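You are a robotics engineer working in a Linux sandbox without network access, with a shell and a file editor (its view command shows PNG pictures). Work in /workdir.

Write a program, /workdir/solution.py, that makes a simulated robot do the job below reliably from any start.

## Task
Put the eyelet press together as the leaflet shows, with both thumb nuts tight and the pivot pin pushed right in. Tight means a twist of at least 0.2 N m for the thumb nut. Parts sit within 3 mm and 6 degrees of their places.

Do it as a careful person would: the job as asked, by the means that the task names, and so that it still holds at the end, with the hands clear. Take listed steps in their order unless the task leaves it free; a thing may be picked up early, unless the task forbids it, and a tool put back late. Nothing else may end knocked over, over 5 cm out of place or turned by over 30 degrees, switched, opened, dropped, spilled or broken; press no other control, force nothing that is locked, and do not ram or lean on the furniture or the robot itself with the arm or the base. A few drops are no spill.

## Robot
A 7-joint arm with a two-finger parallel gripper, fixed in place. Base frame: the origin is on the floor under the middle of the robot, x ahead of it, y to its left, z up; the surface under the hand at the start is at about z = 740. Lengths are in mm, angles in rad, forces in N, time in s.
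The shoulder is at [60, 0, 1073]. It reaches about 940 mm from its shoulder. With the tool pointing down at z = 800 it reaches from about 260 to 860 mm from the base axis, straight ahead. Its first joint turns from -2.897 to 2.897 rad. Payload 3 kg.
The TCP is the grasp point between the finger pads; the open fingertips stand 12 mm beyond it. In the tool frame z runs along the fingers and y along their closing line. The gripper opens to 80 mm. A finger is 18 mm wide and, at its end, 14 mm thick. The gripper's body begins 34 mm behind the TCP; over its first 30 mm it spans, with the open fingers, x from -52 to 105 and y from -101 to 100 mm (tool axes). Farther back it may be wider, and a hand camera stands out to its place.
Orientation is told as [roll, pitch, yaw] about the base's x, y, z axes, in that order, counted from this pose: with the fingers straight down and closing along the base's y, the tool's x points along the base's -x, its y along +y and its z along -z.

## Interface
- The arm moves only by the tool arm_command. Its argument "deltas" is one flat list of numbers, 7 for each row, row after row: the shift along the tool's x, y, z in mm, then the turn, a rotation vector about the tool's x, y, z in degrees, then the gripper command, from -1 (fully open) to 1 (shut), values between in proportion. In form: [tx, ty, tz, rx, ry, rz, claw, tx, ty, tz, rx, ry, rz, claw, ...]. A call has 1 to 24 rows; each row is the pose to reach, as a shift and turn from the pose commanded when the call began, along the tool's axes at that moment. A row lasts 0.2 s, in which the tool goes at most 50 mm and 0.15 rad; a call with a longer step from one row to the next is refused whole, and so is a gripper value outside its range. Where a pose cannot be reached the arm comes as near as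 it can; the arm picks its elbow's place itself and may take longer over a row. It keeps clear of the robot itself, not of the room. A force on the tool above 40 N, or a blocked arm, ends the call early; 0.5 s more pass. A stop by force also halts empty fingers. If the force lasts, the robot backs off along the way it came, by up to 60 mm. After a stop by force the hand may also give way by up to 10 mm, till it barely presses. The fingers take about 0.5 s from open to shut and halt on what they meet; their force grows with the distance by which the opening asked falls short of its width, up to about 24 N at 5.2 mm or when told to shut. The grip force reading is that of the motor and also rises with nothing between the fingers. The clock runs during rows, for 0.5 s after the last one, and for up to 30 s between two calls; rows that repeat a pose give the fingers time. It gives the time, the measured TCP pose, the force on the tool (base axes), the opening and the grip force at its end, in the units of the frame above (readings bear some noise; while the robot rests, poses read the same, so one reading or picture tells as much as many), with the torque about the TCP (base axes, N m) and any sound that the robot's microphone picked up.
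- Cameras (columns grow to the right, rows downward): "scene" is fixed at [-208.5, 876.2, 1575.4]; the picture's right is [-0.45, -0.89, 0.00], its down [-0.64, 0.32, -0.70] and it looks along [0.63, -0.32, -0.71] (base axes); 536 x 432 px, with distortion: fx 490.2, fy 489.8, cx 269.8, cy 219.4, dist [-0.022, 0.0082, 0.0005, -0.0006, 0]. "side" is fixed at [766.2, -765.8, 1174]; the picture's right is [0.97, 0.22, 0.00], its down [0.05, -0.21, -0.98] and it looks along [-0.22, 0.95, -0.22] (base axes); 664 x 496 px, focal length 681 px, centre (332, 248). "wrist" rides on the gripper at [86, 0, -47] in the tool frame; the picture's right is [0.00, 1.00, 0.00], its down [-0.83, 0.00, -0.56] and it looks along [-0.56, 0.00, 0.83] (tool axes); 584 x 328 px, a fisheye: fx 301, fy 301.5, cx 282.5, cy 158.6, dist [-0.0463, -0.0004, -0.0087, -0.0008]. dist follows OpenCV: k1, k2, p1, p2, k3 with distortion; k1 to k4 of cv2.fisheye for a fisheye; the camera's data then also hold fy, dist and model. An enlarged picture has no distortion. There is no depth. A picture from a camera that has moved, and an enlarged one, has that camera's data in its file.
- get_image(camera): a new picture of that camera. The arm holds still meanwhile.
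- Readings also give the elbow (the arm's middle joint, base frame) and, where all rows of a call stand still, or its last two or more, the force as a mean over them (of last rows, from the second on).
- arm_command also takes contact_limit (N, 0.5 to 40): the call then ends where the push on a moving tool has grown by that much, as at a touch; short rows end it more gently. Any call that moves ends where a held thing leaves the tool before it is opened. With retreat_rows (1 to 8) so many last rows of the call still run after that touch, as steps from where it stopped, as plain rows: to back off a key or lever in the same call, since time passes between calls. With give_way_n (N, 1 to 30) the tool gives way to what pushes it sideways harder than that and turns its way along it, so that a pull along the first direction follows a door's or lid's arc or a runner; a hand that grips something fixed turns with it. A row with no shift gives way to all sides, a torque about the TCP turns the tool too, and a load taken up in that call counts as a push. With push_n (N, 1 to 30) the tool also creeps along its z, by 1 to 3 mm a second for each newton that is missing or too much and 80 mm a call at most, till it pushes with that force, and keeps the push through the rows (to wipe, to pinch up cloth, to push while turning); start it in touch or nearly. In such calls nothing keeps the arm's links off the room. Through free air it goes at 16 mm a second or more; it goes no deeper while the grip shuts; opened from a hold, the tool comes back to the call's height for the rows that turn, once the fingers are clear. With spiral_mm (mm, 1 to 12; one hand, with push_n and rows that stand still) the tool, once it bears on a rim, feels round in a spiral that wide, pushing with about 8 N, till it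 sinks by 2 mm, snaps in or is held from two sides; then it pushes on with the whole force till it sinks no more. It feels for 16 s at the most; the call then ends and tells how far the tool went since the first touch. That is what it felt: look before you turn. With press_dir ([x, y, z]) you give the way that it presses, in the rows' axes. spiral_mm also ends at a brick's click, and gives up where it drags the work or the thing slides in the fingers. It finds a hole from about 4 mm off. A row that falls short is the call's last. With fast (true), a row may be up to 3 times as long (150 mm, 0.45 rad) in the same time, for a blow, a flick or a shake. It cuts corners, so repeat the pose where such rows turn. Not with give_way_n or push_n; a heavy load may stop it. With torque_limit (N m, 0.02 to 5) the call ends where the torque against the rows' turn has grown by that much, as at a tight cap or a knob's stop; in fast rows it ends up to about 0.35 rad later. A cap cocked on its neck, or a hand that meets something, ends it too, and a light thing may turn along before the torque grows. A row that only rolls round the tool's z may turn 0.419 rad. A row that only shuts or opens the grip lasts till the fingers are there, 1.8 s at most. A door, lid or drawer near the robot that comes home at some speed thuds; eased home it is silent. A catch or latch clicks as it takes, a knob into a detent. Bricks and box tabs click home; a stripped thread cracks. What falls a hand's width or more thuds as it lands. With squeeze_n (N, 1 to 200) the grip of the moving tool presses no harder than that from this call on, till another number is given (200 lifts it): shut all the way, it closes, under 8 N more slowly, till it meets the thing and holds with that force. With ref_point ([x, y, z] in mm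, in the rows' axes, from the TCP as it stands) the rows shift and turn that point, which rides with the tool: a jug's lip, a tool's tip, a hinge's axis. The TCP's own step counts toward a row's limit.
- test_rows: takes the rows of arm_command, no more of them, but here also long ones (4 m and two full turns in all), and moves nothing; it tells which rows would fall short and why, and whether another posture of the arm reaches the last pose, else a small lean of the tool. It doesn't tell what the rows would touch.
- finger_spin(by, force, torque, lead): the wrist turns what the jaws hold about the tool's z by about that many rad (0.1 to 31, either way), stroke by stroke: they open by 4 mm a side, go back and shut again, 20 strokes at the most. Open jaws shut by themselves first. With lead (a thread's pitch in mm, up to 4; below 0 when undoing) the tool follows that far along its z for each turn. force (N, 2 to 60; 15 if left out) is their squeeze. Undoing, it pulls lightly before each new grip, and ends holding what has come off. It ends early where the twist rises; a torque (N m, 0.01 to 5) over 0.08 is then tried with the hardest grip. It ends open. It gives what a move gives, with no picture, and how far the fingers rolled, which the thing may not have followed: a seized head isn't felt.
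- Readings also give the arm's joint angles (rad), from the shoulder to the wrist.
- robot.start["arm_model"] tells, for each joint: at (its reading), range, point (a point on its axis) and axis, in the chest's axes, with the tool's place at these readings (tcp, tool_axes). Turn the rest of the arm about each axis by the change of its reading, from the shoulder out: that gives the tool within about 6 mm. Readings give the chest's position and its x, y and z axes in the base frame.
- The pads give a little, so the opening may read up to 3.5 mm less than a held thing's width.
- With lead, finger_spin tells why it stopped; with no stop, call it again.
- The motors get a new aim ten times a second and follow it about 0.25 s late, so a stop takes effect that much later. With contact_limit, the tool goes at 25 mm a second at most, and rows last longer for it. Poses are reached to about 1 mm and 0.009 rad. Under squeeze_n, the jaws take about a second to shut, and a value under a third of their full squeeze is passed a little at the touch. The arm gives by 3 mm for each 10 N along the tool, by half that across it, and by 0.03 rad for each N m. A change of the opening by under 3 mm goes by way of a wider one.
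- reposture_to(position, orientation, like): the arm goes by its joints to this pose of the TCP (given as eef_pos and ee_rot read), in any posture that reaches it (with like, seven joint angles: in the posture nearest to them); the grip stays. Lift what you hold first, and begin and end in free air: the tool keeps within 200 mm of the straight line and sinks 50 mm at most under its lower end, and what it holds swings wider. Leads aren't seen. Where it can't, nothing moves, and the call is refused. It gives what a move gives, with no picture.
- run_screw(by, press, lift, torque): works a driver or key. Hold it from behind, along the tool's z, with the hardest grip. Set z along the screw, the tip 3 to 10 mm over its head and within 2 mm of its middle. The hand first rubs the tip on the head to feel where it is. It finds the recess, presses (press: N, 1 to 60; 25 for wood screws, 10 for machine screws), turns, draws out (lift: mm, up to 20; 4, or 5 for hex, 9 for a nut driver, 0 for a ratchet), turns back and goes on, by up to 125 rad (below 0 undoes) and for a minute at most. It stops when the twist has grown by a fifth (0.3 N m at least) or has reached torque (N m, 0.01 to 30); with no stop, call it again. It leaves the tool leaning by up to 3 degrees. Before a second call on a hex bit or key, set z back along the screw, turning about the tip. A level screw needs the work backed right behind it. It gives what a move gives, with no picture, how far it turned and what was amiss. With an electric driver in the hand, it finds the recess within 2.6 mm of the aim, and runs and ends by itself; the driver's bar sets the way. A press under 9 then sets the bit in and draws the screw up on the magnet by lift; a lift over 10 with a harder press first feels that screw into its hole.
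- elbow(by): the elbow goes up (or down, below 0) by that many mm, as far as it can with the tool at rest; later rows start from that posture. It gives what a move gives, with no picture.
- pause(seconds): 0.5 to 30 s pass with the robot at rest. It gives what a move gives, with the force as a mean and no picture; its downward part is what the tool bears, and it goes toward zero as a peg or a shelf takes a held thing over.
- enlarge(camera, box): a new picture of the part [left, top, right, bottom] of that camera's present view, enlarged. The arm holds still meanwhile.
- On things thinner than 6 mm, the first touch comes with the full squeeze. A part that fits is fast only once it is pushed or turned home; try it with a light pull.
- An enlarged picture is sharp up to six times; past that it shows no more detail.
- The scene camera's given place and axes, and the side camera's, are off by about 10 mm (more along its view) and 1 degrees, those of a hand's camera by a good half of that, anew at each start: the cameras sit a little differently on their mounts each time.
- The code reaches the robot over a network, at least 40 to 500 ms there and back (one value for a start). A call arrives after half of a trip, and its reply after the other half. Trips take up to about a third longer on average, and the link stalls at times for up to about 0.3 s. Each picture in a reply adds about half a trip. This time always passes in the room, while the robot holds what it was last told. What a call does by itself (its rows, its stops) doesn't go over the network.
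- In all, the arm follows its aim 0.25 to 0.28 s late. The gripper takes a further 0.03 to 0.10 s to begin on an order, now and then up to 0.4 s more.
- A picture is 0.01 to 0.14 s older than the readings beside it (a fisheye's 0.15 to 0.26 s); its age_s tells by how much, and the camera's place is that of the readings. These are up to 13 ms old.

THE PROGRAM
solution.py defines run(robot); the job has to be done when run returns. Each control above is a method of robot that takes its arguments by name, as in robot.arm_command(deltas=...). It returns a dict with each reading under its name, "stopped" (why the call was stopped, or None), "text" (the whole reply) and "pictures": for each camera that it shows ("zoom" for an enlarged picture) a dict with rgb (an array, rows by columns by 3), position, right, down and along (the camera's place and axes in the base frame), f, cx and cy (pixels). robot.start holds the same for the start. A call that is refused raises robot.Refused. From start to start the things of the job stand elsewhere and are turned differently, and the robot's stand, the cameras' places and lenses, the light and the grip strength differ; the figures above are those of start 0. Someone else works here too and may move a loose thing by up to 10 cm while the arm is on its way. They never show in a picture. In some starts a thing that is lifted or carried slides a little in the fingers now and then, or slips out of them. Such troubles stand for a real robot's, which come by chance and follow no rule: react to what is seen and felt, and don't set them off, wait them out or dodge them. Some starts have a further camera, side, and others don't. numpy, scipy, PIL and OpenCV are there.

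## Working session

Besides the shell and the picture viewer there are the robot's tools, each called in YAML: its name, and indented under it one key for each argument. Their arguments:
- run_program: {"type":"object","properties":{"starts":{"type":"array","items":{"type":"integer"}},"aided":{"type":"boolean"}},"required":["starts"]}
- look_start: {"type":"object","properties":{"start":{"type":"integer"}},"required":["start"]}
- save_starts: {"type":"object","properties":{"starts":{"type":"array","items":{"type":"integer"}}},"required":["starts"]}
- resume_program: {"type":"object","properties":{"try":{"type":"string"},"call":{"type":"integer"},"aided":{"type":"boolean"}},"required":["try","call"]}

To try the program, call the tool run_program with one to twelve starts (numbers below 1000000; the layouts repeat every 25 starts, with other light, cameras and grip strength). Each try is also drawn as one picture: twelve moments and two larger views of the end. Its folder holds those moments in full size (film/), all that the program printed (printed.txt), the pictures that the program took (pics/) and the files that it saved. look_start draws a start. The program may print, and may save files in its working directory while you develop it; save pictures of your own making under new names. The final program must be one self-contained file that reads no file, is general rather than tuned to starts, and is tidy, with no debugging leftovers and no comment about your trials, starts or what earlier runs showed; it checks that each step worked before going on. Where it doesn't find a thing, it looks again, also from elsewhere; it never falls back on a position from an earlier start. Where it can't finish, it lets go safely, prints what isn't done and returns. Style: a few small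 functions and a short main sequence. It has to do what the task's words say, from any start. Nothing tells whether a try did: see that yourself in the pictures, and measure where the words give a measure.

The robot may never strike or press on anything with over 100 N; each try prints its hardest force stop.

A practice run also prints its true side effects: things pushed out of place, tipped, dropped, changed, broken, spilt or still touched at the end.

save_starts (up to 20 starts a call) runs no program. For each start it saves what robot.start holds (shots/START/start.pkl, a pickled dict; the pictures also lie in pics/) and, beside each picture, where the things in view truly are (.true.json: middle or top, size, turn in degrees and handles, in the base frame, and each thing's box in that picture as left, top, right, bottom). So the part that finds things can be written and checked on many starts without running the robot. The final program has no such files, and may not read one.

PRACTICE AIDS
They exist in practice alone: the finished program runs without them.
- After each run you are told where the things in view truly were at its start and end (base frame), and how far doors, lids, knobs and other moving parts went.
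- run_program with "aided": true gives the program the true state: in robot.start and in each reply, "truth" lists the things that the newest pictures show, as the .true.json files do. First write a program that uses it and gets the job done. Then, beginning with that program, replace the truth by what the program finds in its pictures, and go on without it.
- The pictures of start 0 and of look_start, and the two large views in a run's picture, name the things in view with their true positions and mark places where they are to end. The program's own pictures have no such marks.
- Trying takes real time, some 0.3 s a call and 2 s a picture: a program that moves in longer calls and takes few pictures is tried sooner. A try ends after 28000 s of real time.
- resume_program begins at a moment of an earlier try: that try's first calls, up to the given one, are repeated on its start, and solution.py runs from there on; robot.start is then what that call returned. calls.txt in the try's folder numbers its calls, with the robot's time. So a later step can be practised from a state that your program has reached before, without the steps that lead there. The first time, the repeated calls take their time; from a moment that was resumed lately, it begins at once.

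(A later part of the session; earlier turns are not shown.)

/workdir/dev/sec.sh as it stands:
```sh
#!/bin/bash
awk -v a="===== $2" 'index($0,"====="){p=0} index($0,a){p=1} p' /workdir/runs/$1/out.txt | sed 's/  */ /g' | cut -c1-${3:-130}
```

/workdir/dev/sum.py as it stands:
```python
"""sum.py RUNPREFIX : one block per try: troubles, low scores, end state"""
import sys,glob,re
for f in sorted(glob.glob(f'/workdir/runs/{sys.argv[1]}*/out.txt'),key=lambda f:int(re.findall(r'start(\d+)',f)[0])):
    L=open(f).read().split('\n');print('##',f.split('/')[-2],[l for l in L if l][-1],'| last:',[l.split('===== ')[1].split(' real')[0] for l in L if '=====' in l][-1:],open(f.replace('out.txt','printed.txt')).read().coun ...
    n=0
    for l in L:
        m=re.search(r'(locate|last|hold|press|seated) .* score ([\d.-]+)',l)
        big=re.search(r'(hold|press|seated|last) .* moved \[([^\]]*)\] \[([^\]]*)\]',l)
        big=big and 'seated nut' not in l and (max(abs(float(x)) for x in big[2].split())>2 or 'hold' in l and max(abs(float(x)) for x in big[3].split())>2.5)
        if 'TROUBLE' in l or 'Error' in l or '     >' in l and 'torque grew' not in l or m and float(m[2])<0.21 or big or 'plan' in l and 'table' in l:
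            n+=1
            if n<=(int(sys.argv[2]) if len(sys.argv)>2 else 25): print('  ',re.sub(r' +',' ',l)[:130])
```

run_program:
  starts: [100,101,102,103,104,105,106,107,108,109,110,111]

```text
start 100: the program ran to its end; ended at 2049 s after 883 calls; force stops 0; side effects: none; picture: runs/025_start100/film.png
truly, at the start (base frame, mm): press base middle [486.0, 501.0, 801.0], turned -45.0 degrees; lower die middle [851.0, 345.0, 754.0], turned -43.0 degrees; edge gauge middle [339.0, 482.0, 765.0], turned 119.0 degrees; column block middle [197.0, 582.0, 767.0], turned 142.0 degrees; press head middle [347.0, 690.0, 780.0], turned -169.0 degrees; return spring middle [610.0, 552.0, 751.0], turned 115.0 degrees; press ram middle [496.0, 371.0, 750.0], turned 86.0 degrees; press lever middle [747.0, 367.0, 809.0], turned -45.0 degrees; pivot pin middle [697.0, 314.0, 752.0], turned -45.0 degrees; thumb nut middle [565.0, 361.0, 752.0], turned 126.0 degrees; thumb nut middle [622.0, 291.0, 752.0], turned -129.0 degrees; narrow cream tray middle [670.0, 338.0, 762.0], turned -45.0 degrees
truly, at the end (base frame, mm): press base middle [486.0, 501.0, 801.0], turned -45.0 degrees; lower die middle [440.0, 547.0, 775.0], turned 179.0 degrees; edge gauge middle [509.0, 477.0, 775.0], turned -45.0 degrees; column block middle [528.0, 458.0, 791.0], turned 134.0 degrees; press head middle [493.0, 494.0, 855.0], turned -45.0 degrees; return spring middle [440.0, 547.0, 856.0], turned 19.0 degrees; press ram middle [440.0, 547.0, 840.0], turned -137.0 degrees; press lever middle [461.0, 526.0, 929.0], turned -45.0 degrees; pivot pin middle [461.0, 517.0, 879.0], turned -46.0 degrees; thumb nut middle [508.0, 478.0, 853.0], turned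 121.0 degrees; thumb nut middle [547.0, 439.0, 853.0], turned -141.0 degrees; wide cream tray middle [317.0, 692.0, 746.0], turned -45.0 degrees; narrow cream tray middle [670.0, 338.0, 762.0], turned -45.0 degrees; eyelet press leaflet middle [444.0, 932.0, 873.0], turned -46.0 degrees
die: it is out of reach

start 101: the program ran to its end; ended at 1540 s after 735 calls; force stops 0; side effects: none; picture: runs/025_start101/film.png
truly, at the start (base frame, mm): press base middle [557.0, 501.0, 801.0], turned -45.0 degrees; lower die middle [800.0, 289.0, 758.0], turned 148.0 degrees; edge gauge middle [229.0, 622.0, 765.0], turned 26.0 degrees; column block middle [678.0, 587.0, 767.0], turned -34.0 degrees; press head middle [359.0, 732.0, 780.0], turned -65.0 degrees; return spring middle [714.0, 346.0, 755.0], turned 2.0 degrees; press ram middle [438.0, 475.0, 749.0], turned 89.0 degrees; press lever middle [818.0, 367.0, 809.0], turned -45.0 degrees; pivot pin middle [768.0, 314.0, 752.0], turned -45.0 degrees; thumb nut middle [552.0, 146.0, 748.0], turned 126.0 degrees; thumb nut middle [731.0, 102.0, 748.0], turned 9.0 degrees
truly, at the end (base frame, mm): press base middle [557.0, 500.0, 801.0], turned -45.0 degrees; lower die middle [511.0, 547.0, 775.0], turned 27.0 degrees; edge gauge middle [581.0, 477.0, 775.0], turned -45.0 degrees; column block middle [599.0, 459.0, 791.0], turned 135.0 degrees; press head middle [564.0, 494.0, 855.0], turned -46.0 degrees; return spring middle [512.0, 548.0, 856.0], turned 158.0 degrees; press ram middle [512.0, 547.0, 840.0], turned 61.0 degrees; press lever middle [533.0, 526.0, 929.0], turned -45.0 degrees; pivot pin middle [532.0, 518.0, 879.0], turned -46.0 degrees; thumb nut middle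 [580.0, 478.0, 853.0], turned -129.0 degrees; thumb nut middle [618.0, 439.0, 853.0], turned 60.0 degrees; wide cream tray middle [370.0, 710.0, 746.0], turned -42.0 degrees; narrow cream tray middle [741.0, 338.0, 762.0], turned -45.0 degrees; eyelet press leaflet middle [522.0, 918.0, 873.0], turned -45.0 degrees

start 102: the program ran to its end; ended at 1513 s after 710 calls; force stops 0; side effects: none; picture: runs/025_start102/film.png
truly, at the start (base frame, mm): press base middle [802.0, 16.0, 801.0], turned -167.0 degrees; lower die middle [652.0, -83.0, 758.0], turned 95.0 degrees; edge gauge middle [583.0, 408.0, 769.0], turned -120.0 degrees; column block middle [760.0, 374.0, 771.0], turned 65.0 degrees; press head middle [669.0, 359.0, 780.0], turned -97.0 degrees; return spring middle [847.0, -166.0, 751.0], turned -149.0 degrees; press ram middle [567.0, 128.0, 749.0], turned 67.0 degrees; press lever middle [738.0, -219.0, 809.0], turned -90.0 degrees; pivot pin middle [665.0, -221.0, 752.0], turned -90.0 degrees; thumb nut middle [530.0, -162.0, 748.0], turned -56.0 degrees; thumb nut middle [588.0, -340.0, 748.0], turned 22.0 degrees; narrow cream tray middle [663.0, -185.0, 762.0], turned -90.0 degrees
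truly, at the end (base frame, mm): press base middle [801.0, 16.0, 801.0], turned -167.0 degrees; lower die middle [864.0, 30.0, 775.0], turned -105.0 degrees; edge gauge middle [769.0, 8.0, 775.0], turned -167.0 degrees; column block middle [743.0, 2.0, 791.0], turned 13.0 degrees; press head middle [792.0, 14.0, 855.0], turned -168.0 degrees; return spring middle [864.0, 30.0, 856.0], turned -141.0 degrees; press ram middle [865.0, 30.0, 840.0], turned 93.0 degrees; press lever middle [836.0, 23.0, 929.0], turned -167.0 degrees; pivot pin middle [829.0, 28.0, 879.0], turned -162.0 degrees; thumb nut middle [770.0, 9.0, 853.0], turned 5.0 degrees; thumb nut middle [716.0, -3.0, 853.0], turned 173.0 degrees; eyelet press leaflet middle [918.0, 380.0, 873.0], turned -90.0 degrees; narrow cream tray middle [663.0, -185.0, 762.0], turned -90.0 degrees; wide cream tray middle [669.0, 359.0, 746.0], turned -97.0 degrees

start 103: the program ran to its end; ended at 1396 s after 673 calls; force stops 0; side effects: none; picture: runs/025_start103/film.png
truly, at the start (base frame, mm): press base middle [594.0, 50.0, 801.0], turned 97.0 degrees; lower die middle [531.0, -222.0, 754.0], turned -25.0 degrees; edge gauge middle [504.0, 373.0, 765.0], turned 10.0 degrees; column block middle [824.0, 35.0, 767.0], turned 14.0 degrees; press head middle [662.0, 323.0, 780.0], turned -91.0 degrees; return spring middle [611.0, -274.0, 755.0], turned 18.0 degrees; press ram middle [678.0, -9.0, 749.0], turned 133.0 degrees; press lever middle [741.0, -227.0, 809.0], turned -91.0 degrees; pivot pin middle [668.0, -228.0, 752.0], turned -91.0 degrees; thumb nut middle [613.0, -203.0, 752.0], turned 93.0 degrees; thumb nut middle [502.0, -346.0, 748.0], turned 103.0 degrees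; wide cream tray middle [662.0, 323.0, 746.0], turned -91.0 degrees
truly, at the end (base frame, mm): press base middle [594.0, 51.0, 801.0], turned 97.0 degrees; lower die middle [601.0, -14.0, 775.0], turned -47.0 degrees; edge gauge middle [590.0, 84.0, 775.0], turned 97.0 degrees; column block middle [587.0, 109.0, 791.0], turned 96.0 degrees; press head middle [593.0, 60.0, 855.0], turned 96.0 degrees; return spring middle [601.0, -14.0, 856.0], turned 18.0 degrees; press ram middle [601.0, -14.0, 840.0], turned 163.0 degrees; press lever middle [597.0, 16.0, 929.0], turned 96.0 degrees; pivot pin middle [603.0, 22.0, 879.0], turned 96.0 degrees; thumb nut middle [590.0, 82.0, 853.0], turned 69.0 degrees; thumb nut middle [584.0, 137.0, 853.0], turned 81.0 degrees; narrow cream tray middle [666.0, -193.0, 762.0], turned -91.0 degrees; wide cream tray middle [662.0, 323.0, 746.0], turned -91.0 degrees

start 104: the program ran to its end; ended at 1244 s after 652 calls; force stops 0; side effects: none; picture: runs/025_start104/film.png
truly, at the start (base frame, mm): press base middle [648.0, 10.0, 801.0], turned -90.0 degrees; lower die middle [509.0, -317.0, 754.0], turned -147.0 degrees; edge gauge middle [529.0, 186.0, 767.0], turned -147.0 degrees; column block middle [517.0, 7.0, 767.0], turned -78.0 degrees; press head middle [650.0, 280.0, 780.0], turned -80.0 degrees; return spring middle [763.0, 85.0, 751.0], turned -7.0 degrees; press ram middle [655.0, -391.0, 749.0], turned 54.0 degrees; press lever middle [738.0, -269.0, 809.0], turned -90.0 degrees; pivot pin middle [665.0, -271.0, 752.0], turned -90.0 degrees; thumb nut middle [634.0, -208.0, 752.0], turned -8.0 degrees; thumb nut middle [469.0, -367.0, 748.0], turned -56.0 degrees; wide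 cream tray middle [650.0, 280.0, 746.0], turned -80.0 degrees
truly, at the end (base frame, mm): press base middle [648.0, 10.0, 801.0], turned -90.0 degrees; lower die middle [648.0, 76.0, 775.0], turned -177.0 degrees; edge gauge middle [648.0, -22.0, 775.0], turned -90.0 degrees; column block middle [648.0, -49.0, 791.0], turned 90.0 degrees; press head middle [648.0, 1.0, 855.0], turned -90.0 degrees; return spring middle [649.0, 75.0, 856.0], turned 41.0 degrees; press ram middle [649.0, 75.0, 840.0], turned -11.0 degrees; press lever middle [648.0, 46.0, 929.0], turned -91.0 degrees; pivot pin middle [642.0, 41.0, 879.0], turned -91.0 degrees; thumb nut middle [648.0, -76.0, 853.0], turned -53.0 degrees; thumb nut middle [648.0, -21.0, 853.0], turned -43.0 degrees; wide cream tray middle [650.0, 280.0, 746.0], turned -80.0 degrees; narrow cream tray middle [663.0, -235.0, 762.0], turned -90.0 degrees; eyelet press leaflet middle [925.0, 313.0, 873.0], turned -90.0 degrees

start 105: the program ran to its end; ended at 1683 s after 840 calls; force stops 0; side effects: none; picture: runs/025_start105/film.png
truly, at the start (base frame, mm): press base middle [561.0, 576.0, 801.0], turned -150.0 degrees; lower die middle [720.0, 328.0, 758.0], turned -105.0 degrees; edge gauge middle [218.0, 603.0, 766.0], turned 150.0 degrees; column block middle [331.0, 775.0, 771.0], turned -65.0 degrees; press head middle [267.0, 753.0, 780.0], turned -51.0 degrees; return spring middle [437.0, 422.0, 751.0], turned -76.0 degrees; press ram middle [465.0, 322.0, 749.0], turned -66.0 degrees; press lever middle [712.0, 402.0, 809.0], turned -45.0 degrees; pivot pin middle [662.0, 350.0, 752.0], turned -45.0 degrees; thumb nut middle [540.0, 245.0, 748.0], turned 157.0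 degrees; thumb nut middle [655.0, 293.0, 752.0], turned -43.0 degrees; narrow cream tray middle [635.0, 373.0, 762.0], turned -45.0 degrees
truly, at the end (base frame, mm): press base middle [562.0, 576.0, 801.0], turned -150.0 degrees; lower die middle [618.0, 609.0, 775.0], turned -172.0 degrees; edge gauge middle [534.0, 559.0, 775.0], turned -150.0 degrees; column block middle [510.0, 546.0, 791.0], turned 30.0 degrees; press head middle [553.0, 571.0, 855.0], turned -150.0 degrees; return spring middle [618.0, 608.0, 856.0], turned 80.0 degrees; press ram middle [618.0, 608.0, 840.0], turned 113.0 degrees; press lever middle [593.0, 594.0, 929.0], turned -150.0 degrees; pivot pin middle [584.0, 596.0, 879.0], turned -147.0 degrees; thumb nut middle [534.0, 560.0, 853.0], turned 101.0 degrees; thumb nut middle [487.0, 532.0, 853.0], turned 174.0 degrees; narrow cream tray middle [636.0, 373.0, 762.0], turned -45.0 degrees; eyelet press leaflet middle [415.0, 953.0, 873.0], turned -45.0 degrees; wide cream tray middle [267.0, 753.0, 746.0], turned -51.0 degrees
column: it does not go in

start 106: the program ran to its end; ended at 1873 s after 866 calls; force stops 0; side effects: none; picture: runs/025_start106/film.png
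truly, at the start (base frame, mm): press base middle [472.0, 452.0, 801.0], turned -129.0 degrees; lower die middle [399.0, 547.0, 754.0], turned -90.0 degrees; edge gauge middle [193.0, 593.0, 765.0], turned 62.0 degrees; column block middle [566.0, 660.0, 767.0], turned 28.0 degrees; press head middle [290.0, 719.0, 780.0], turned -42.0 degrees; return spring middle [587.0, 203.0, 751.0], turned -161.0 degrees; press ram middle [876.0, 273.0, 749.0], turned -52.0 degrees; press lever middle [747.0, 367.0, 809.0], turned -45.0 degrees; pivot pin middle [697.0, 314.0, 752.0], turned -45.0 degrees; thumb nut middle [493.0, 276.0, 748.0], turned 46.0 degrees; thumb nut middle [609.0, 272.0, 752.0], turned -8.0 degrees
truly, at the end (base frame, mm): press base middle [473.0, 451.0, 801.0], turned -129.0 degrees; lower die middle [514.0, 503.0, 775.0], turned 43.0 degrees; edge gauge middle [453.0, 426.0, 775.0], turned -129.0 degrees; column block middle [436.0, 405.0, 791.0], turned -129.0 degrees; press head middle [467.0, 444.0, 855.0], turned -129.0 degrees; return spring middle [514.0, 502.0, 856.0], turned -137.0 degrees; press ram middle [514.0, 502.0, 840.0], turned -62.0 degrees; press lever middle [495.0, 479.0, 929.0], turned -129.0 degrees; pivot pin middle [487.0, 479.0, 879.0], turned -130.0 degrees; thumb nut middle [453.0, 427.0, 853.0], turned 126.0 degrees; thumb nut middle [419.0, 384.0, 853.0], turned 6.0 degrees; narrow cream tray middle [670.0, 338.0, 762.0], turned -45.0 degrees; wide cream tray middle [290.0, 719.0, 746.0], turned -42.0 degrees
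column: it does not go in
spring: it is not in the fingers

start 107: the program ran to its end; ended at 1480 s after 698 calls; force stops 0; side effects: none; picture: runs/025_start107/film.png
truly, at the start (base frame, mm): press base middle [608.0, 108.0, 801.0], turned 71.0 degrees; lower die middle [655.0, -53.0, 758.0], turned 80.0 degrees; edge gauge middle [528.0, 463.0, 766.0], turned 122.0 degrees; column block middle [748.0, 192.0, 767.0], turned 68.0 degrees; press head middle [713.0, 369.0, 780.0], turned -111.0 degrees; return spring middle [746.0, -13.0, 751.0], turned 130.0 degrees; press ram middle [679.0, -258.0, 754.0], turned -150.0 degrees; press lever middle [738.0, -169.0, 809.0], turned -90.0 degrees; pivot pin middle [665.0, -171.0, 752.0], turned -90.0 degrees; thumb nut middle [506.0, -100.0, 748.0], turned -123.0 degrees; thumb nut middle [617.0, -212.0, 752.0], turned -114.0 degrees
truly, at the end (base frame, mm): press base middle [608.0, 108.0, 801.0], turned 71.0 degrees; lower die middle [586.0, 46.0, 775.0], turned 160.0 degrees; edge gauge middle [619.0, 139.0, 775.0], turned 71.0 degrees; column block middle [628.0, 164.0, 791.0], turned 71.0 degrees; press head middle [611.0, 117.0, 855.0], turned 70.0 degrees; return spring middle [586.0, 47.0, 856.0], turned -74.0 degrees; press ram middle [586.0, 47.0, 840.0], turned 115.0 degrees; press lever middle [595.0, 75.0, 929.0], turned 70.0 degrees; pivot pin middle [603.0, 78.0, 879.0], turned 70.0 degrees; thumb nut middle [618.0, 138.0, 853.0], turned -58.0 degrees; thumb nut middle [636.0, 190.0, 853.0], turned 54.0 degrees; narrow cream tray middle [663.0, -135.0, 762.0], turned -90.0 degrees; wide cream tray middle [663.0, 365.0, 746.0], turned -90.0 degrees
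nut 1: it is not in the fingers

start 108: the program ran to its end; ended at 1469 s after 726 calls; force stops 0; side effects: none; picture: runs/025_start108/film.png
truly, at the start (base frame, mm): press base middle [591.0, 110.0, 801.0], turned -168.0 degrees; lower die middle [528.0, -218.0, 754.0], turned -87.0 degrees; edge gauge middle [741.0, 315.0, 765.0], turned 68.0 degrees; column block middle [510.0, 322.0, 767.0], turned 91.0 degrees; press head middle [663.0, 315.0, 780.0], turned -90.0 degrees; return spring middle [631.0, -42.0, 751.0], turned 55.0 degrees; press ram middle [919.0, 28.0, 749.0], turned 154.0 degrees; press lever middle [738.0, -219.0, 809.0], turned -90.0 degrees; pivot pin middle [665.0, -221.0, 752.0], turned -90.0 degrees; thumb nut middle [584.0, -226.0, 752.0], turned 153.0 degrees; thumb nut middle [638.0, -348.0, 748.0], turned -139.0 degrees; wide cream tray middle [663.0, 315.0, 746.0], turned -90.0 degrees
truly, at the end (base frame, mm): press base middle [590.0, 109.0, 801.0], turned -168.0 degrees; lower die middle [655.0, 123.0, 775.0], turned -49.0 degrees; edge gauge middle [559.0, 103.0, 775.0], turned -168.0 degrees; column block middle [532.0, 97.0, 791.0], turned -169.0 degrees; press head middle [581.0, 107.0, 855.0], turned -169.0 degrees; return spring middle [655.0, 123.0, 856.0], turned 135.0 degrees; press ram middle [654.0, 122.0, 840.0], turned -82.0 degrees; press lever middle [625.0, 116.0, 929.0], turned -168.0 degrees; pivot pin middle [619.0, 122.0, 879.0], turned -170.0 degrees; thumb nut middle [560.0, 103.0, 853.0], turned -42.0 degrees; thumb nut middle [506.0, 92.0, 853.0], turned -121.0 degrees; wide cream tray middle [663.0, 315.0, 746.0], turned -90.0 degrees; eyelet press leaflet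 middle [920.0, 395.0, 873.0], turned -90.0 degrees; narrow cream tray middle [663.0, -185.0, 762.0], turned -90.0 degrees
ram: it is not in the fingers

start 109: the program ran to its end; ended at 1471 s after 712 calls; force stops 0; side effects: none; picture: runs/025_start109/film.png
truly, at the start (base frame, mm): press base middle [663.0, -34.0, 801.0], turned -173.0 degrees; lower die middle [790.0, -319.0, 754.0], turned -150.0 degrees; edge gauge middle [532.0, 138.0, 766.0], turned 73.0 degrees; column block middle [747.0, 168.0, 771.0], turned -114.0 degrees; press head middle [663.0, 165.0, 780.0], turned -90.0 degrees; return spring middle [512.0, -168.0, 751.0], turned 101.0 degrees; press ram middle [651.0, -316.0, 753.0], turned 90.0 degrees; press lever middle [738.0, -369.0, 809.0], turned -90.0 degrees; pivot pin middle [665.0, -371.0, 752.0], turned -90.0 degrees; thumb nut middle [529.0, -294.0, 748.0], turned 148.0 degrees; thumb nut middle [600.0, -331.0, 752.0], turned -78.0 degrees; narrow cream tray middle [663.0, -335.0, 762.0], turned -90.0 degrees
truly, at the end (base frame, mm): press base middle [662.0, -35.0, 801.0], turned -173.0 degrees; lower die middle [727.0, -27.0, 775.0], turned 7.0 degrees; edge gauge middle [630.0, -38.0, 775.0], turned -174.0 degrees; column block middle [603.0, -41.0, 791.0], turned -174.0 degrees; press head middle [653.0, -36.0, 855.0], turned -174.0 degrees; return spring middle [727.0, -28.0, 856.0], turned 156.0 degrees; press ram middle [727.0, -29.0, 840.0], turned -70.0 degrees; press lever middle [698.0, -31.0, 929.0], turned -174.0 degrees; pivot pin middle [692.0, -26.0, 879.0], turned -175.0 degrees; thumb nut middle [576.0, -45.0, 853.0], turned 159.0 degrees; thumb nut middle [631.0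, -38.0, 853.0], turned 18.0 degrees; wide cream tray middle [663.0, 165.0, 746.0], turned -90.0 degrees; eyelet press leaflet middle [918.0, 267.0, 873.0], turned -91.0 degrees

start 110: the program ran to its end; ended at 1324 s after 673 calls; force stops 0; side effects: none; picture: runs/025_start110/film.png
truly, at the start (base frame, mm): press base middle [638.0, -96.0, 801.0], turned -84.0 degrees; lower die middle [588.0, -235.0, 758.0], turned -94.0 degrees; edge gauge middle [559.0, 287.0, 769.0], turned 78.0 degrees; column block middle [506.0, -22.0, 767.0], turned 165.0 degrees; press head middle [662.0, 213.0, 780.0], turned -96.0 degrees; return spring middle [588.0, -382.0, 755.0], turned 55.0 degrees; press ram middle [819.0, -168.0, 749.0], turned -101.0 degrees; press lever middle [738.0, -369.0, 809.0], turned -90.0 degrees; pivot pin middle [665.0, -371.0, 752.0], turned -90.0 degrees; thumb nut middle [506.0, -335.0, 748.0], turned -38.0 degrees; thumb nut middle [478.0, -445.0, 748.0], turned -7.0 degrees; wide cream tray middle [662.0, 213.0, 746.0], turned -96.0 degrees
truly, at the end (base frame, mm): press base middle [638.0, -96.0, 801.0], turned -85.0 degrees; lower die middle [631.0, -31.0, 775.0], turned 22.0 degrees; edge gauge middle [641.0, -128.0, 775.0], turned -85.0 degrees; column block middle [643.0, -155.0, 791.0], turned -85.0 degrees; press head middle [639.0, -106.0, 855.0], turned -85.0 degrees; return spring middle [633.0, -31.0, 856.0], turned -177.0 degrees; press ram middle [633.0, -32.0, 840.0], turned 34.0 degrees; press lever middle [636.0, -61.0, 929.0], turned -85.0 degrees; pivot pin middle [630.0, -67.0, 879.0], turned -86.0 degrees; thumb nut middle [641.0, -128.0, 853.0], turned 56.0 degrees; thumb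 nut middle [646.0, -182.0, 853.0], turned 0.0 degrees; narrow cream tray middle [663.0, -336.0, 762.0], turned -90.0 degrees; wide cream tray middle [662.0, 213.0, 746.0], turned -96.0 degrees

start 111: the program ran to its end; ended at 1276 s after 673 calls; force stops 0; side effects: none; picture: runs/025_start111/film.png
truly, at the start (base frame, mm): press base middle [562.0, 159.0, 801.0], turned -13.0 degrees; lower die middle [641.0, -235.0, 754.0], turned -39.0 degrees; edge gauge middle [591.0, 470.0, 769.0], turned 79.0 degrees; column block middle [754.0, 207.0, 767.0], turned 107.0 degrees; press head middle [730.0, 408.0, 780.0], turned 76.0 degrees; return spring middle [495.0, -23.0, 751.0], turned -90.0 degrees; press ram middle [782.0, -263.0, 749.0], turned 104.0 degrees; press lever middle [738.0, -120.0, 809.0], turned -90.0 degrees; pivot pin middle [665.0, -121.0, 752.0], turned -90.0 degrees; thumb nut middle [505.0, -160.0, 748.0], turned -23.0 degrees; thumb nut middle [565.0, -246.0, 748.0], turned 168.0 degrees; narrow cream tray middle [663.0, -85.0, 762.0], turned -90.0 degrees
truly, at the end (base frame, mm): press base middle [561.0, 160.0, 801.0], turned -13.0 degrees; lower die middle [498.0, 175.0, 775.0], turned -19.0 degrees; edge gauge middle [593.0, 153.0, 775.0], turned -13.0 degrees; column block middle [619.0, 147.0, 791.0], turned -13.0 degrees; press head middle [571.0, 158.0, 855.0], turned -14.0 degrees; return spring middle [499.0, 176.0, 856.0], turned 85.0 degrees; press ram middle [498.0, 176.0, 840.0], turned 86.0 degrees; press lever middle [527.0, 169.0, 929.0], turned -14.0 degrees; pivot pin middle [530.0, 162.0, 879.0], turned -16.0 degrees; thumb nut middle [592.0, 153.0, 853.0], turned -70.0 degrees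; thumb nut middle [646.0, 141.0, 853.0], turned 114.0 degrees; narrow cream tray middle [663.0, -85.0, 762.0], turned -90.0 degrees; wide cream tray middle [673.0, 423.0, 746.0], turned -88.0 degrees
```

```bash
cd /workdir && python dev/sum.py 025 | cut -c1-220; sh dev/sec.sh 025_start105 column 170 | head -120
```

```text
## 025_start100 883 2049s end real 2602 | last: ['pin'] 
   107 272s TROUBLE die it is out of reach
   169 457s plan lever table cost 2.06 0.09 0.08 slant (0, 0) 6.0 20.9 at [ 18.61 0. 116.65] z [ 0.17 0. -0.98] x [-0.98 0. -0.17]
   176 497s plan lever table cost 2.06 0.09 0.08 slant (0, 0) 6.0 20.9 at [ 18.61 0. 116.65] z [ 0.17 0. -0.98] x [-0.98 0. -0.17]
   230 658s [32] hold die score 0.32 moved [2.34 0.01 2.86] [-0.05 3.12 0.1 ]
   383 960s [50] hold column score 0.49 moved [-1.01 -0.1 3.38] [ 0.23 -0.69 -0.08]
   425 1062s > REFUSED reposture_to it found no way there; nothing moved {'position': [589.3603220789878, 597.094967084717, 987.02593
## 025_start101 735 1540s end real 2113 | last: ['pin'] 
   146 302s plan column table cost 1.73 5.35 10.44 slant (-20, 0) 10.0 34 at [ 0. 0. 50.] z [ 0. 0. -1.] x [-1. 0. 0.]
   159 351s [21] hold column score 0.17 moved [-0.96 -0.88 3.29] [-0.22 -3.98 0.89]
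   563 1159s plan ram table cost 4.17 0.18 16.43 slant (0, 0) 6.0 12.0 at [ -5. 0. -16.] z [1. 0. 0.] x [ 0. 0. -1.]
## 025_start102 710 1513s end real 2142 | last: ['pin'] 
   542 1136s plan ram table cost 3.48 0.18 20.3 slant (0, 0) 6.0 26.0 at [-2.82 0. 8.03] z [ 0.94 0. -0.34] x [-0.34 0. -0.94]
## 025_start103 673 1396s end real 2104 | last: ['pin'] 
   161 348s [23] hold column score 0.51 moved [ 0.18 -0.11 3.76] [ 0.24 -0.03 -0.15]
   201 431s [28] hold head score 0.33 moved [-1.19 -0.03 1.49] [-0.04 -2.97 -0.16]
   508 1058s [49] press head score 0.45 moved [2.12 0.79 0.03] [ 0. 0. -0.76]
## 025_start104 652 1244s end real 1758 | last: ['pin'] 
## 025_start105 840 1682s end real 2527 | last: ['pin'] 
   122 257s [17] hold gauge score 0.19 moved [-0.36 0.03 -0.57] [ 0.03 -0.04 -0.05]
   261 495s TROUBLE column it does not go in
   337 665s > REFUSED reposture_to it found no way there; nothing moved {'position': [486.0451480674528, 695.0905016667994, 989.10259
   675 1307s plan ram table cost 3.6 0.06 20.13 slant (0, 0) 6.0 26.0 at [3. 0. 7.] z [-1. 0. -0.] x [-0. 0. 1.]
   823 1651s [92] press head score 0.2 moved [-0.05 0.07 -0. ] [-0. -0. -0.02]
## 025_start106 866 1873s end real 2613 | last: ['pin'] 
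   264 562s TROUBLE column it does not go in
   272 585s [30] hold column score 0.47 moved [ 2.25 -0. 1.2 ] [-0.03 3.82 0.09]
   638 1363s TROUBLE spring it is not in the fingers
   647 1378s [62] locate spring score 0.0 moved [-1.69 0.47 0. ] [ 0. 0. -0.19]
   708 1500s plan ram table cost 3.93 0.89 19.07 slant (0, 0) 6.0 26.0 at [ 2.6 0. 11.5] z [-0.87 0. -0.5 ] x [-0.5 0. 0.87]
   723 1545s [73] hold ram score 0.54 moved [2.65 0.02 3.35] [-0.01 7.4 -0.01]
## 025_start107 698 1480s end real 2037 | last: ['pin'] 
   193 423s > REFUSED reposture_to it found no way there; nothing moved {'position': [734.4613554473699, 47.40488640049017, 1082.8029
   242 525s TROUBLE nut 1 it is not in the fingers
   251 540s [32] locate nut 1 score 0.0 moved [-1.27 0.44 -0. ] [-0. -0. -0.11]
## 025_start108 726 1469s end real 2036 | last: ['pin'] 
   539 1052s plan ram table cost 6.25 3.8 13.62 slant (0, 0) 6.0 12.0 at [ 12.22 0. -20.45] z [-0.94 0. 0.34] x [0.34 0. 0.94]
   588 1175s TROUBLE ram it is not in the fingers
## 025_start109 712 1471s end real 2053 | last: ['pin'] 
   161 346s [22] hold column score 0.45 moved [ 0.18 -0.09 2.49] [ 0.17 -0.01 -0.09]
   536 1090s plan ram table cost 3.6 0.09 19.31 slant (0, 0) 6.0 26.0 at [-3. 0. 7.] z [1. 0. 0.] x [ 0. 0. -1.]
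## 025_start110 673 1324s end real 1906 | last: ['pin'] 
## 025_start111 673 1276s end real 1998 | last: ['pin'] 
144 303s ===== column real 612
150 312s [21] locate column score 0.52 moved [-0.37 -0.03 -0.04] [ 0. 0. -0.08]
150 312s plan column seat cost 5.82 0.13 2.23 slant (0, 0) 6.0 34 at [26.26 0. 59.8 ] z [-0.17 0. -0.98] x [ 0.98 -0. -0.17]
153 321s [22] last column score 0.57 moved [ 0.19 0.02 -0.03] [ 0.02 0.01 -0.07]
158 331s down [ 0.24 -0.06 0.33]
160 336s lifted 34 34.1 39.2 [ 0. -0.]
164 344s [23] press base score 0.43 moved [-0.06 -0.39 0.02] [ 0. -0.01 -0.02]
165 344s [24] hold column score 0.48 moved [-0.52 0.12 -0.29] [-0.17 -0.06 -0.05]
168 352s [25] press base score 0.47 moved [0.3 0.47 0. ] [ 0. -0. 0.02]
169 352s [26] hold column score 0.49 moved [-0.08 0.05 0.03] [-0.07 0.03 -0.02]
174 360s sink [ 0.31 -0.22 90.78] [ 1.01 -0.23 -4.9 ] 0.1
175 365s sink [ 0.34 -0.14 52.68] [ 0.84 -0.13 -3.9 ] 0.21
176 371s sink [ 0.55 -0.19 13.78] [ 0.69 -0.39 -3.7 ] 0.1
177 374s sink [0.46 0.4 6.62] [ 0.45 -0.03 0.4 ] 0.25
178 376s sink [0.46 0.27 6.62] [ 0.47 0.42 -0.1 ] 0.17
179 376s [27] hold column score 0.43 moved [-0.06 -0.12 -0.04] [ 0.15 -0.03 0.01]
182 381s sink [0.32 0.03 6.63] [ 1.04 -0.61 1.1 ] 0.13
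183 382s sink [0.44 0.03 6.79] [ 2.2 0.8 -1.2] 0.23
184 382s [28] hold column score 0.44 moved [-0.01 -0.04 0.04] [ 0.06 -0.01 -0. ]
187 388s sink [ 0.37 -0.47 6.37] [ 1.72 -0.43 1.3 ] 0.26
188 390s sink [ 0.15 -0.46 6.37] [ 1.81 -0.47 -1.1 ] 0.26
191 394s sink [ 0.4 -0.37 6.46] [ 1.4 -0.58 0.3 ] 0.49
194 398s sink [ 0.46 -0.25 6.51] [-0.31 0.06 0.1 ] 0.33
197 402s sink [ 0.07 -0.2 6.25] [0.68 0.76 1. ] 0.17
198 404s sink [ 0.59 -0.1 6.3 ] [ 0.77 0.13 -0.3 ] 0.14
201 409s sink [ 1.04 -0.52 6.25] [-3.27 -2.03 0.5 ] 0.27
202 411s sink [ 0.81 -0.42 6.13] [ 1.14 -0.43 -0. ] 0.25
205 415s sink [ 0.78 -0.26 6.46] [-1.4 0.58 2.1 ] 0.34
206 415s [29] hold column score 0.43 moved [ 0.04 -0.08 0.09] [0.09 0.08 0.07]
209 420s sink [ 0.2 -0.1 6.42] [-1.04 -0.79 0.2 ] 0.33
212 425s sink [0.19 0.06 6.29] [-0.73 -1.66 1.7 ] 0.39
215 429s sink [0.19 0.06 6.29] [ 0.22 -0.82 0.4 ] 0.39
218 434s sink [ 0.1 -0.06 6.41] [3.56 1.73 6.7 ] 0.27
221 438s sink [-0.06 0.36 6.41] [1.86 1. 0.8 ] 0.2
224 442s sink [ 0.06 -0.22 6.28] [-1.98 -2.2 -0.1 ] 0.42
225 442s [30] hold column score 0.44 moved [-0.08 -0.05 -0.07] [0.06 0.03 0.04]
228 447s sink [ 0.03 -0.18 6.26] [-2.13 -1.08 0.8 ] 0.48
231 452s sink [-0.02 -0.35 6.58] [-3.1 -0.16 1. ] 0.51
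234 456s sink [0.51 0.1 6.71] [-2.6 -2.07 -0.3 ] 0.24
237 460s sink [-0.12 0.17 6.3 ] [-1.81 -0.92 0.2 ] 0.28
240 464s sink [ 0.05 -0.4 6.13] [ 0.63 0.09 -0.5 ] 0.49
243 468s sink [-0.02 -0.32 6.08] [1.13 0.15 0.8 ] 0.51
244 468s [31] hold column score 0.45 moved [-0.08 -0.02 0.02] [ 0.05 -0.01 -0.02]
247 474s sink [0.79 0.28 6.58] [-1.79 -3.47 0.39] 0.25
250 478s sink [0.3 0.22 6.48] [-0.67 0.04 2. ] 0.25
253 483s sink [ 0.18 -0.06 6.63] [ 1.29 -1.57 3.1 ] 0.53
256 488s sink [-0.01 -0.16 6.7 ] [1.27 0.99 2.6 ] 0.59
259 492s sink [ 0. -0.21 6.78] [1.64 0.43 1.1 ] 0.25
261 495s TROUBLE column it does not go in
264 504s [32] hold column score 0.48 moved [-0.17 0.07 -0.04] [-0.09 -0.04 0.01]
270 519s [33] hold column score 0.51 moved [-0.06 -0.06 0.06] [0.02 0.02 0.08]
274 528s set down [0.78 0.39 0.18]
284 548s [34] locate column score 0.59 moved [ 0.25 0.51 -0.13] [ 0. -0. -0.16]
284 548s plan column seat cost 2.47 0.88 2.15 slant (0, 0) 6.0 34 at [ 0. 0. 54.] z [ 0. 0. -1.] x [ 1. -0. 0.]
287 557s [35] last column score 0.57 moved [ 0.78 -0.29 -0. ] [ 0. -0. 0.16]
291 567s down [ 0.23 0.13 -0.17]
293 571s lifted 34 33.7 39.1 [0. 0.]
297 577s [36] press base score 0.41 moved [-0.31 -0.62 0.02] [-0.01 -0. -0.13]
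298 577s [37] hold column score 0.5 moved [-0.16 -0.02 -0.46] [ 0.02 -0.02 -0.13]
301 585s [38] press base score 0.43 moved [ 0.15 0.44 -0. ] [0. 0. 0.04]
302 585s [39] hold column score 0.49 moved [ 0.09 -0.02 -0.11] [ 0.04 -0.01 -0.07]
306 592s sink [-0.44 -0.02 89.66] [ 0.14 -0.54 -4.1 ] 0.08
307 597s sink [-0.27 -0.33 49.26] [ 0.51 0.29 -4.6 ] 0.21
308 603s sink [-0.02 -0.08 9.06] [ 0.4 -0.1 -4.1] 0.08
309 605s sink [-0.7 -0.17 0.86] [-1.46 0.27 1.6 ] 0.36
310 607s sink [-0.19 0.03 0.96] [1.33 0.5 0.2 ] 0.31
320 624s [40] seated column score 0.46 moved [-0.01 -0.24 -0.38] [-0.32 0.44 -0.13]
```

View /workdir/runs/025_start102/film.png

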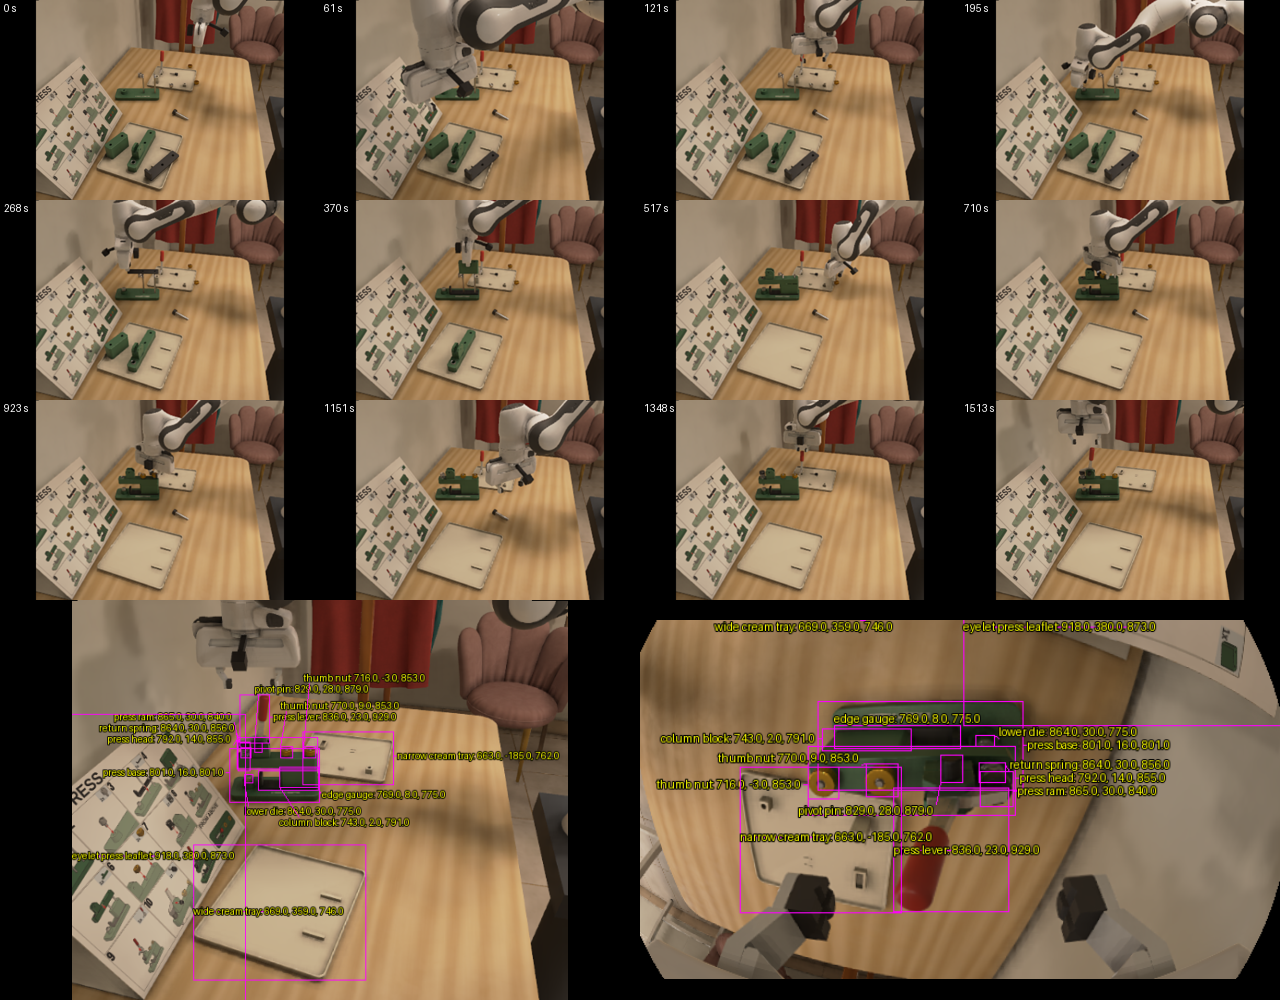

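```bash
cd /workdir && sh dev/sec.sh 025_start106 column 150 | awk 'NR<20 || NR>48' | head -50; echo; sh dev/sec.sh 025_start100 die 190 | grep -v "search" | tail -50; grep -h "plan column seat" runs/0{18,19,21,25}*/out.txt | sed 's/.* at//' | sort | uniq -c | sort -rn
```

```text
140 320s ===== column real 628
147 332s [18] locate column score 0.52 moved [-0.13 -0. -0.06] [-0. -0. 0.11]
147 332s plan column seat cost 5.05 0.44 2.56 slant (0, 0) 6.0 34 at [27.76 0. 57.34] z [-0.34 0. -0.94] x [ 0.94 -0. -0.34]
150 344s [19] last column score 0.59 moved [0.56 0. 0.03] [ 0.02 -0.02 -0.04]
154 354s down [ 0.35 -0.23 0.31]
156 359s lifted 34 33.7 42.9 [-0. -0.]
160 373s [20] press base score 0.46 moved [-0.12 0.13 0.01] [-0. -0.01 -0.18]
161 373s [21] hold column score 0.51 moved [-0.13 0.26 -0.37] [-0.29 0.19 -0.12]
164 381s [22] press base score 0.47 moved [ 0.19 -0.26 0. ] [-0. -0. 0.13]
165 381s [23] hold column score 0.54 moved [ 0.07 -0. -0.09] [-0. 0.15 -0.01]
171 392s sink [-0.16 0.19 91.9 ] [ 0.69 -0.86 -3.7 ] 0.15
172 397s sink [ 0.1 -0.14 52.1 ] [ 0.47 -0.27 -3.8 ] 0.22
173 403s sink [ 0.18 -0.23 12.1 ] [ 1.02 -0.47 -4. ] 0.22
174 406s sink [ 0.29 -0.39 7.4 ] [ 1.17 0.3 -0.6 ] 0.18
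175 408s sink [ 0.29 -0.39 7.3 ] [ 0.8 0.13 -0.2 ] 0.18
176 408s [24] hold column score 0.46 moved [ 0.04 -0.15 0.07] [0.17 0.05 0.11]
179 414s sink [ 0.32 -0.19 7.79] [ 1.62 -0.11 0.7 ] 0.23
180 416s sink [ 0.32 -0.19 7.79] [ 0.41 -0.19 0.5 ] 0.23
181 416s [25] hold column score 0.46 moved [ 0.01 -0.05 0.03] [0.06 0.06 0.04]
251 540s sink [0.28 0.14 7.55] [-0.17 0.37 -2. ] 0.4
252 542s sink [0.25 0.16 7.61] [-0.06 0.08 1.4 ] 0.43
255 548s sink [-0.06 0.22 7.45] [1.89 0.36 1.8 ] 0.42
258 553s sink [-0.07 0.08 7.55] [-0.22 -0.05 -0.8 ] 0.42
259 555s sink [-0.05 0.07 7.49] [-1.61 0.25 -1.8 ] 0.47
262 560s sink [-0.27 -0. 7.55] [-0.03 -2.2 1.1 ] 0.83
264 562s TROUBLE column it does not go in
267 571s [29] hold column score 0.53 moved [-0.06 0.1 -0.07] [-0.11 -0.04 -0.05]
272 585s [30] hold column score 0.47 moved [ 2.25 -0. 1.2 ] [-0.03 3.82 0.09]
277 596s set down [-0.78 0.06 0.74]
287 618s [31] locate column score 0.57 moved [ 0.1 0.43 -0.67] [ 0. 0. -0.13]
287 618s plan column seat cost 2.47 0.46 2.15 slant (0, 0) 6.0 34 at [ 0. 0. 54.] z [ 0. 0. -1.] x [ 1. -0. 0.]
290 628s [32] last column score 0.61 moved [ 0.06 0.19 -0.03] [ 0.02 -0.01 0.02]
297 642s down [ 0.59 -0.19 -0.29]
299 646s lifted 34 33.8 42.9 [-0. -0.]
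303 652s [33] press base score 0.49 moved [-0.03 0.26 0.02] [ 0.01 -0. 0.09]
304 652s [34] hold column score 0.54 moved [-0.26 0.04 -0.1 ] [-0.14 0.02 -0.05]
307 660s [35] press base score 0.45 moved [-0.08 -0.13 0. ] [-0. 0. 0.03]
308 660s [36] hold column score 0.54 moved [-0.07 0.05 0.02] [-0.09 0.04 0.02]
310 666s sink [-0.49 0.16 88.4 ] [ 0.71 0.56 -4.8 ] 0.27
311 671s sink [-0.69 0.1 48. ] [ 0.1 0.2 -4.9] 0.27
312 677s sink [-0.53 0.07 8.9 ] [-0.55 -1.08 -4.8 ] 0.27
313 679s sink [-0.8 0.47 0.32] [ 1.12 -0.13 -0.5 ] 0.23
314 681s sink [-0.91 0.47 0.32] [-0.22 -0.05 -0.5 ] 0.33
324 700s [37] seated column score 0.47 moved [-0.33 0.2 0.28] [-0.72 -0.37 0.14]

161 440s [23] survey {'base': [487, 501, 801], 'leaflet': [442, 931, 870], 'narrow tray': [670, 338, 762], 'wide tray': [317, 692, 746], 'head': [348, 690, 780], 'column': [197, 582, 767], '
169 457s [24] locate die score 0.35 moved [-0.1 -0.59 0.32] [ -0.04 -0.08 -29.79]
169 457s plan lever table cost 2.06 0.09 0.08 slant (0, 0) 6.0 20.9 at [ 18.61 0. 116.65] z [ 0.17 0. -0.98] x [-0.98 0. -0.17]
176 497s [25] locate lever score 0.32 moved [-0.33 0.42 -0.01] [-0. -0. -0.07]
176 497s plan lever table cost 2.06 0.09 0.08 slant (0, 0) 6.0 20.9 at [ 18.61 0. 116.65] z [ 0.17 0. -0.98] x [-0.98 0. -0.17]
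179 529s [26] last lever score 0.44 moved [-0.09 -0.06 0.02] [-0.01 0.01 -0.23]
186 543s down [ 0.32 -0.85 -0.38]
188 548s lifted 20.9 20.3 34.2 [-0. 0.]
189 548s [27] hold lever score 0.32 moved [-0.08 0.24 -0.29] [-0.04 0.04 0.35]
195 568s [28] hold lever score 0.31 moved [-0.09 0.06 0.01] [-0.13 -0.02 -0.04]
201 580s set down [-0.3 -0.03 0.43]
213 600s [29] locate die score 0.42 moved [-0.18 0.19 -0.12] [-0.3 0.11 67.69]
213 600s plan die seat cost 4.83 2.59 1.26 slant (0, 0) 6.0 20 at [-2.5 0. 28.33] z [ 0.5 0. -0.87] x [-0.87 0. -0.5 ]
217 627s [30] last die score 0.48 moved [0.02 0.16 0.01] [ 0. -0.01 -0.08]
221 638s down [ 0.86 0.36 -0.04]
223 642s lifted 20 18.5 33.9 [-0. -0.]
229 658s [31] press base score 0.31 moved [-0.1 -0.4 0.03] [-0. 0. 0.42]
230 658s [32] hold die score 0.32 moved [2.34 0.01 2.86] [-0.05 3.12 0.1 ]
233 664s [33] press base score 0.26 moved [ 0.83 -0.93 0.01] [-0. 0. 0.2]
234 664s [34] hold die score 0.45 moved [-0.08 0.02 0.05] [-0.04 -0. 0.08]
239 673s sink [ 0.17 0.24 14.04] [-0.36 -0.35 1.5 ] 0.09
242 679s sink [ 0.16 -0.61 13.94] [-0.35 0.08 3.2 ] 0.09
243 679s [35] hold die score 0.44 moved [-0.07 0. 0.14] [-0.01 -0.01 0.01]
246 685s sink [ 2.34 -0.61 13.87] [-0.14 -0.14 2.2 ] 0.12
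249 690s sink [ 2.52 -0.48 13.87] [-0.22 -1.06 3.3 ] 0.16
252 696s sink [ 0.41 -1.37 13.91] [-0.15 -0.85 3.7 ] 0.58
255 701s sink [ 0.23 -1.06 13.57] [0.14 0.14 3.5 ] 0.27
258 706s sink [ 1.71 -2.06 13.89] [ 0.14 -0.57 3.6 ] 0.37
261 711s sink [ 1.66 -1.25 13.86] [ 0.14 -0.57 4.9 ] 0.43
262 711s [36] hold die score 0.45 moved [-0.11 0. 0.08] [ 0. -0.01 -0.02]
265 718s sink [ 2.1 -0.19 13.64] [-0.07 0.07 5.2 ] 0.19
268 723s sink [ 1.98 -0.52 13.65] [1.21 1.05 4. ] 0.22
271 728s sink [ 0.34 0.01 13.65] [-1.15 -1.54 5.4 ] 0.17
274 734s sink [-0.2 -0.32 13.65] [-0.21 -0.07 2.6 ] 0.23
277 738s sink [ 0.51 -0.04 13.75] [ 0.21 -0.64 4.6 ] 0.23
280 744s sink [ 0.49 -1.21 13.85] [-0.44 -1.13 3.1 ] 0.26
281 744s [37] hold die score 0.45 moved [-0.08 -0. 0.05] [ 0.01 -0.01 -0.01]
284 750s sink [ 1.05 -1.58 13.65] [0.71 0.42 4.2 ] 0.27
287 755s sink [ 0.6 -1.83 13.66] [1.06 0.2 3.9 ] 0.09
290 761s sink [ 1.86 -2.02 13.76] [ 0.84 -0.71 4.4 ] 0.16
293 766s sink [ 3. -1.47 13.86] [ 0.28 -0.14 3.1 ] 0.16
296 771s sink [ 3.76 -1.02 13.67] [-0.36 -0.49 3.1 ] 0.23
299 776s sink [ 3.92 0.31 13.76] [-0.24 -2.19 4.9 ] 0.26
300 776s [38] hold die score 0.46 moved [-0.08 -0.01 0.06] [ 0.02 -0.01 -0.02]
303 783s sink [ 2.34 0.32 14.31] [-0.64 -0.77 4.4 ] 0.26
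306 788s sink [ 0.95 0.4 14.23] [-0.08 -0.78 2.2 ] 0.2
309 793s sink [-1.69 1.93 8.62] [-0.83 1.42 -0.8 ] 0.23
310 796s sink [-1.45 1.69 1.52] [-0.14 -0.14 4.7 ] 0.29
311 798s sink [-1.38 1.79 1.52] [ 0.77 -0.5 3.8 ] 0.18
322 822s [39] seated die score 0.22 moved [-0.15 -0.02 1.54] [ 0.21 -0.02 -0.01]
     30  [ 0.  0. 54.] z [ 0.  0. -1.] x [-1.  0.  0.]
      4  [ 0.  0. 54.] z [ 0.  0. -1.] x [ 1. -0.  0.]
      3  [-26.26   0.    59.8 ] z [ 0.17  0.   -0.98] x [-0.98  0.   -0.17]
      2  [ 0.  0. 58.] z [ 0.  0. -1.] x [-1.  0.  0.]
      2  [ 0.  0. 56.] z [ 0.  0. -1.] x [-1.  0.  0.]
      2  [ 0.  0. 56.] z [ 0.  0. -1.] x [ 1. -0.  0.]
      1  [37.5  0.  49.6] z [-0.5   0.   -0.87] x [ 0.87 -0.   -0.5 ]
      1  [29.79  0.   53.89] z [-0.64  0.   -0.77] x [-0.77  0.    0.64]
      1  [27.76  0.   57.34] z [-0.34  0.   -0.94] x [ 0.94 -0.   -0.34]
      1  [26.26  0.   59.8 ] z [-0.17  0.   -0.98] x [ 0.98 -0.   -0.17]
      1  [21.53  0.   52.5 ] z [-0.87  0.   -0.5 ] x [-0.5   0.    0.87]
      1  [-37.93   0.    49.3 ] z [ 0.64  0.   -0.77] x [ 0.77 -0.    0.64]
      1  [-29.79   0.    53.89] z [ 0.64  0.   -0.77] x [-0.77  0.   -0.64]
      1  [-27.83   0.    50.21] z [ 0.77  0.   -0.64] x [ 0.64 -0.    0.77]
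      1  [-27.76   0.    57.34] z [ 0.34  0.   -0.94] x [-0.94  0.   -0.34]
```

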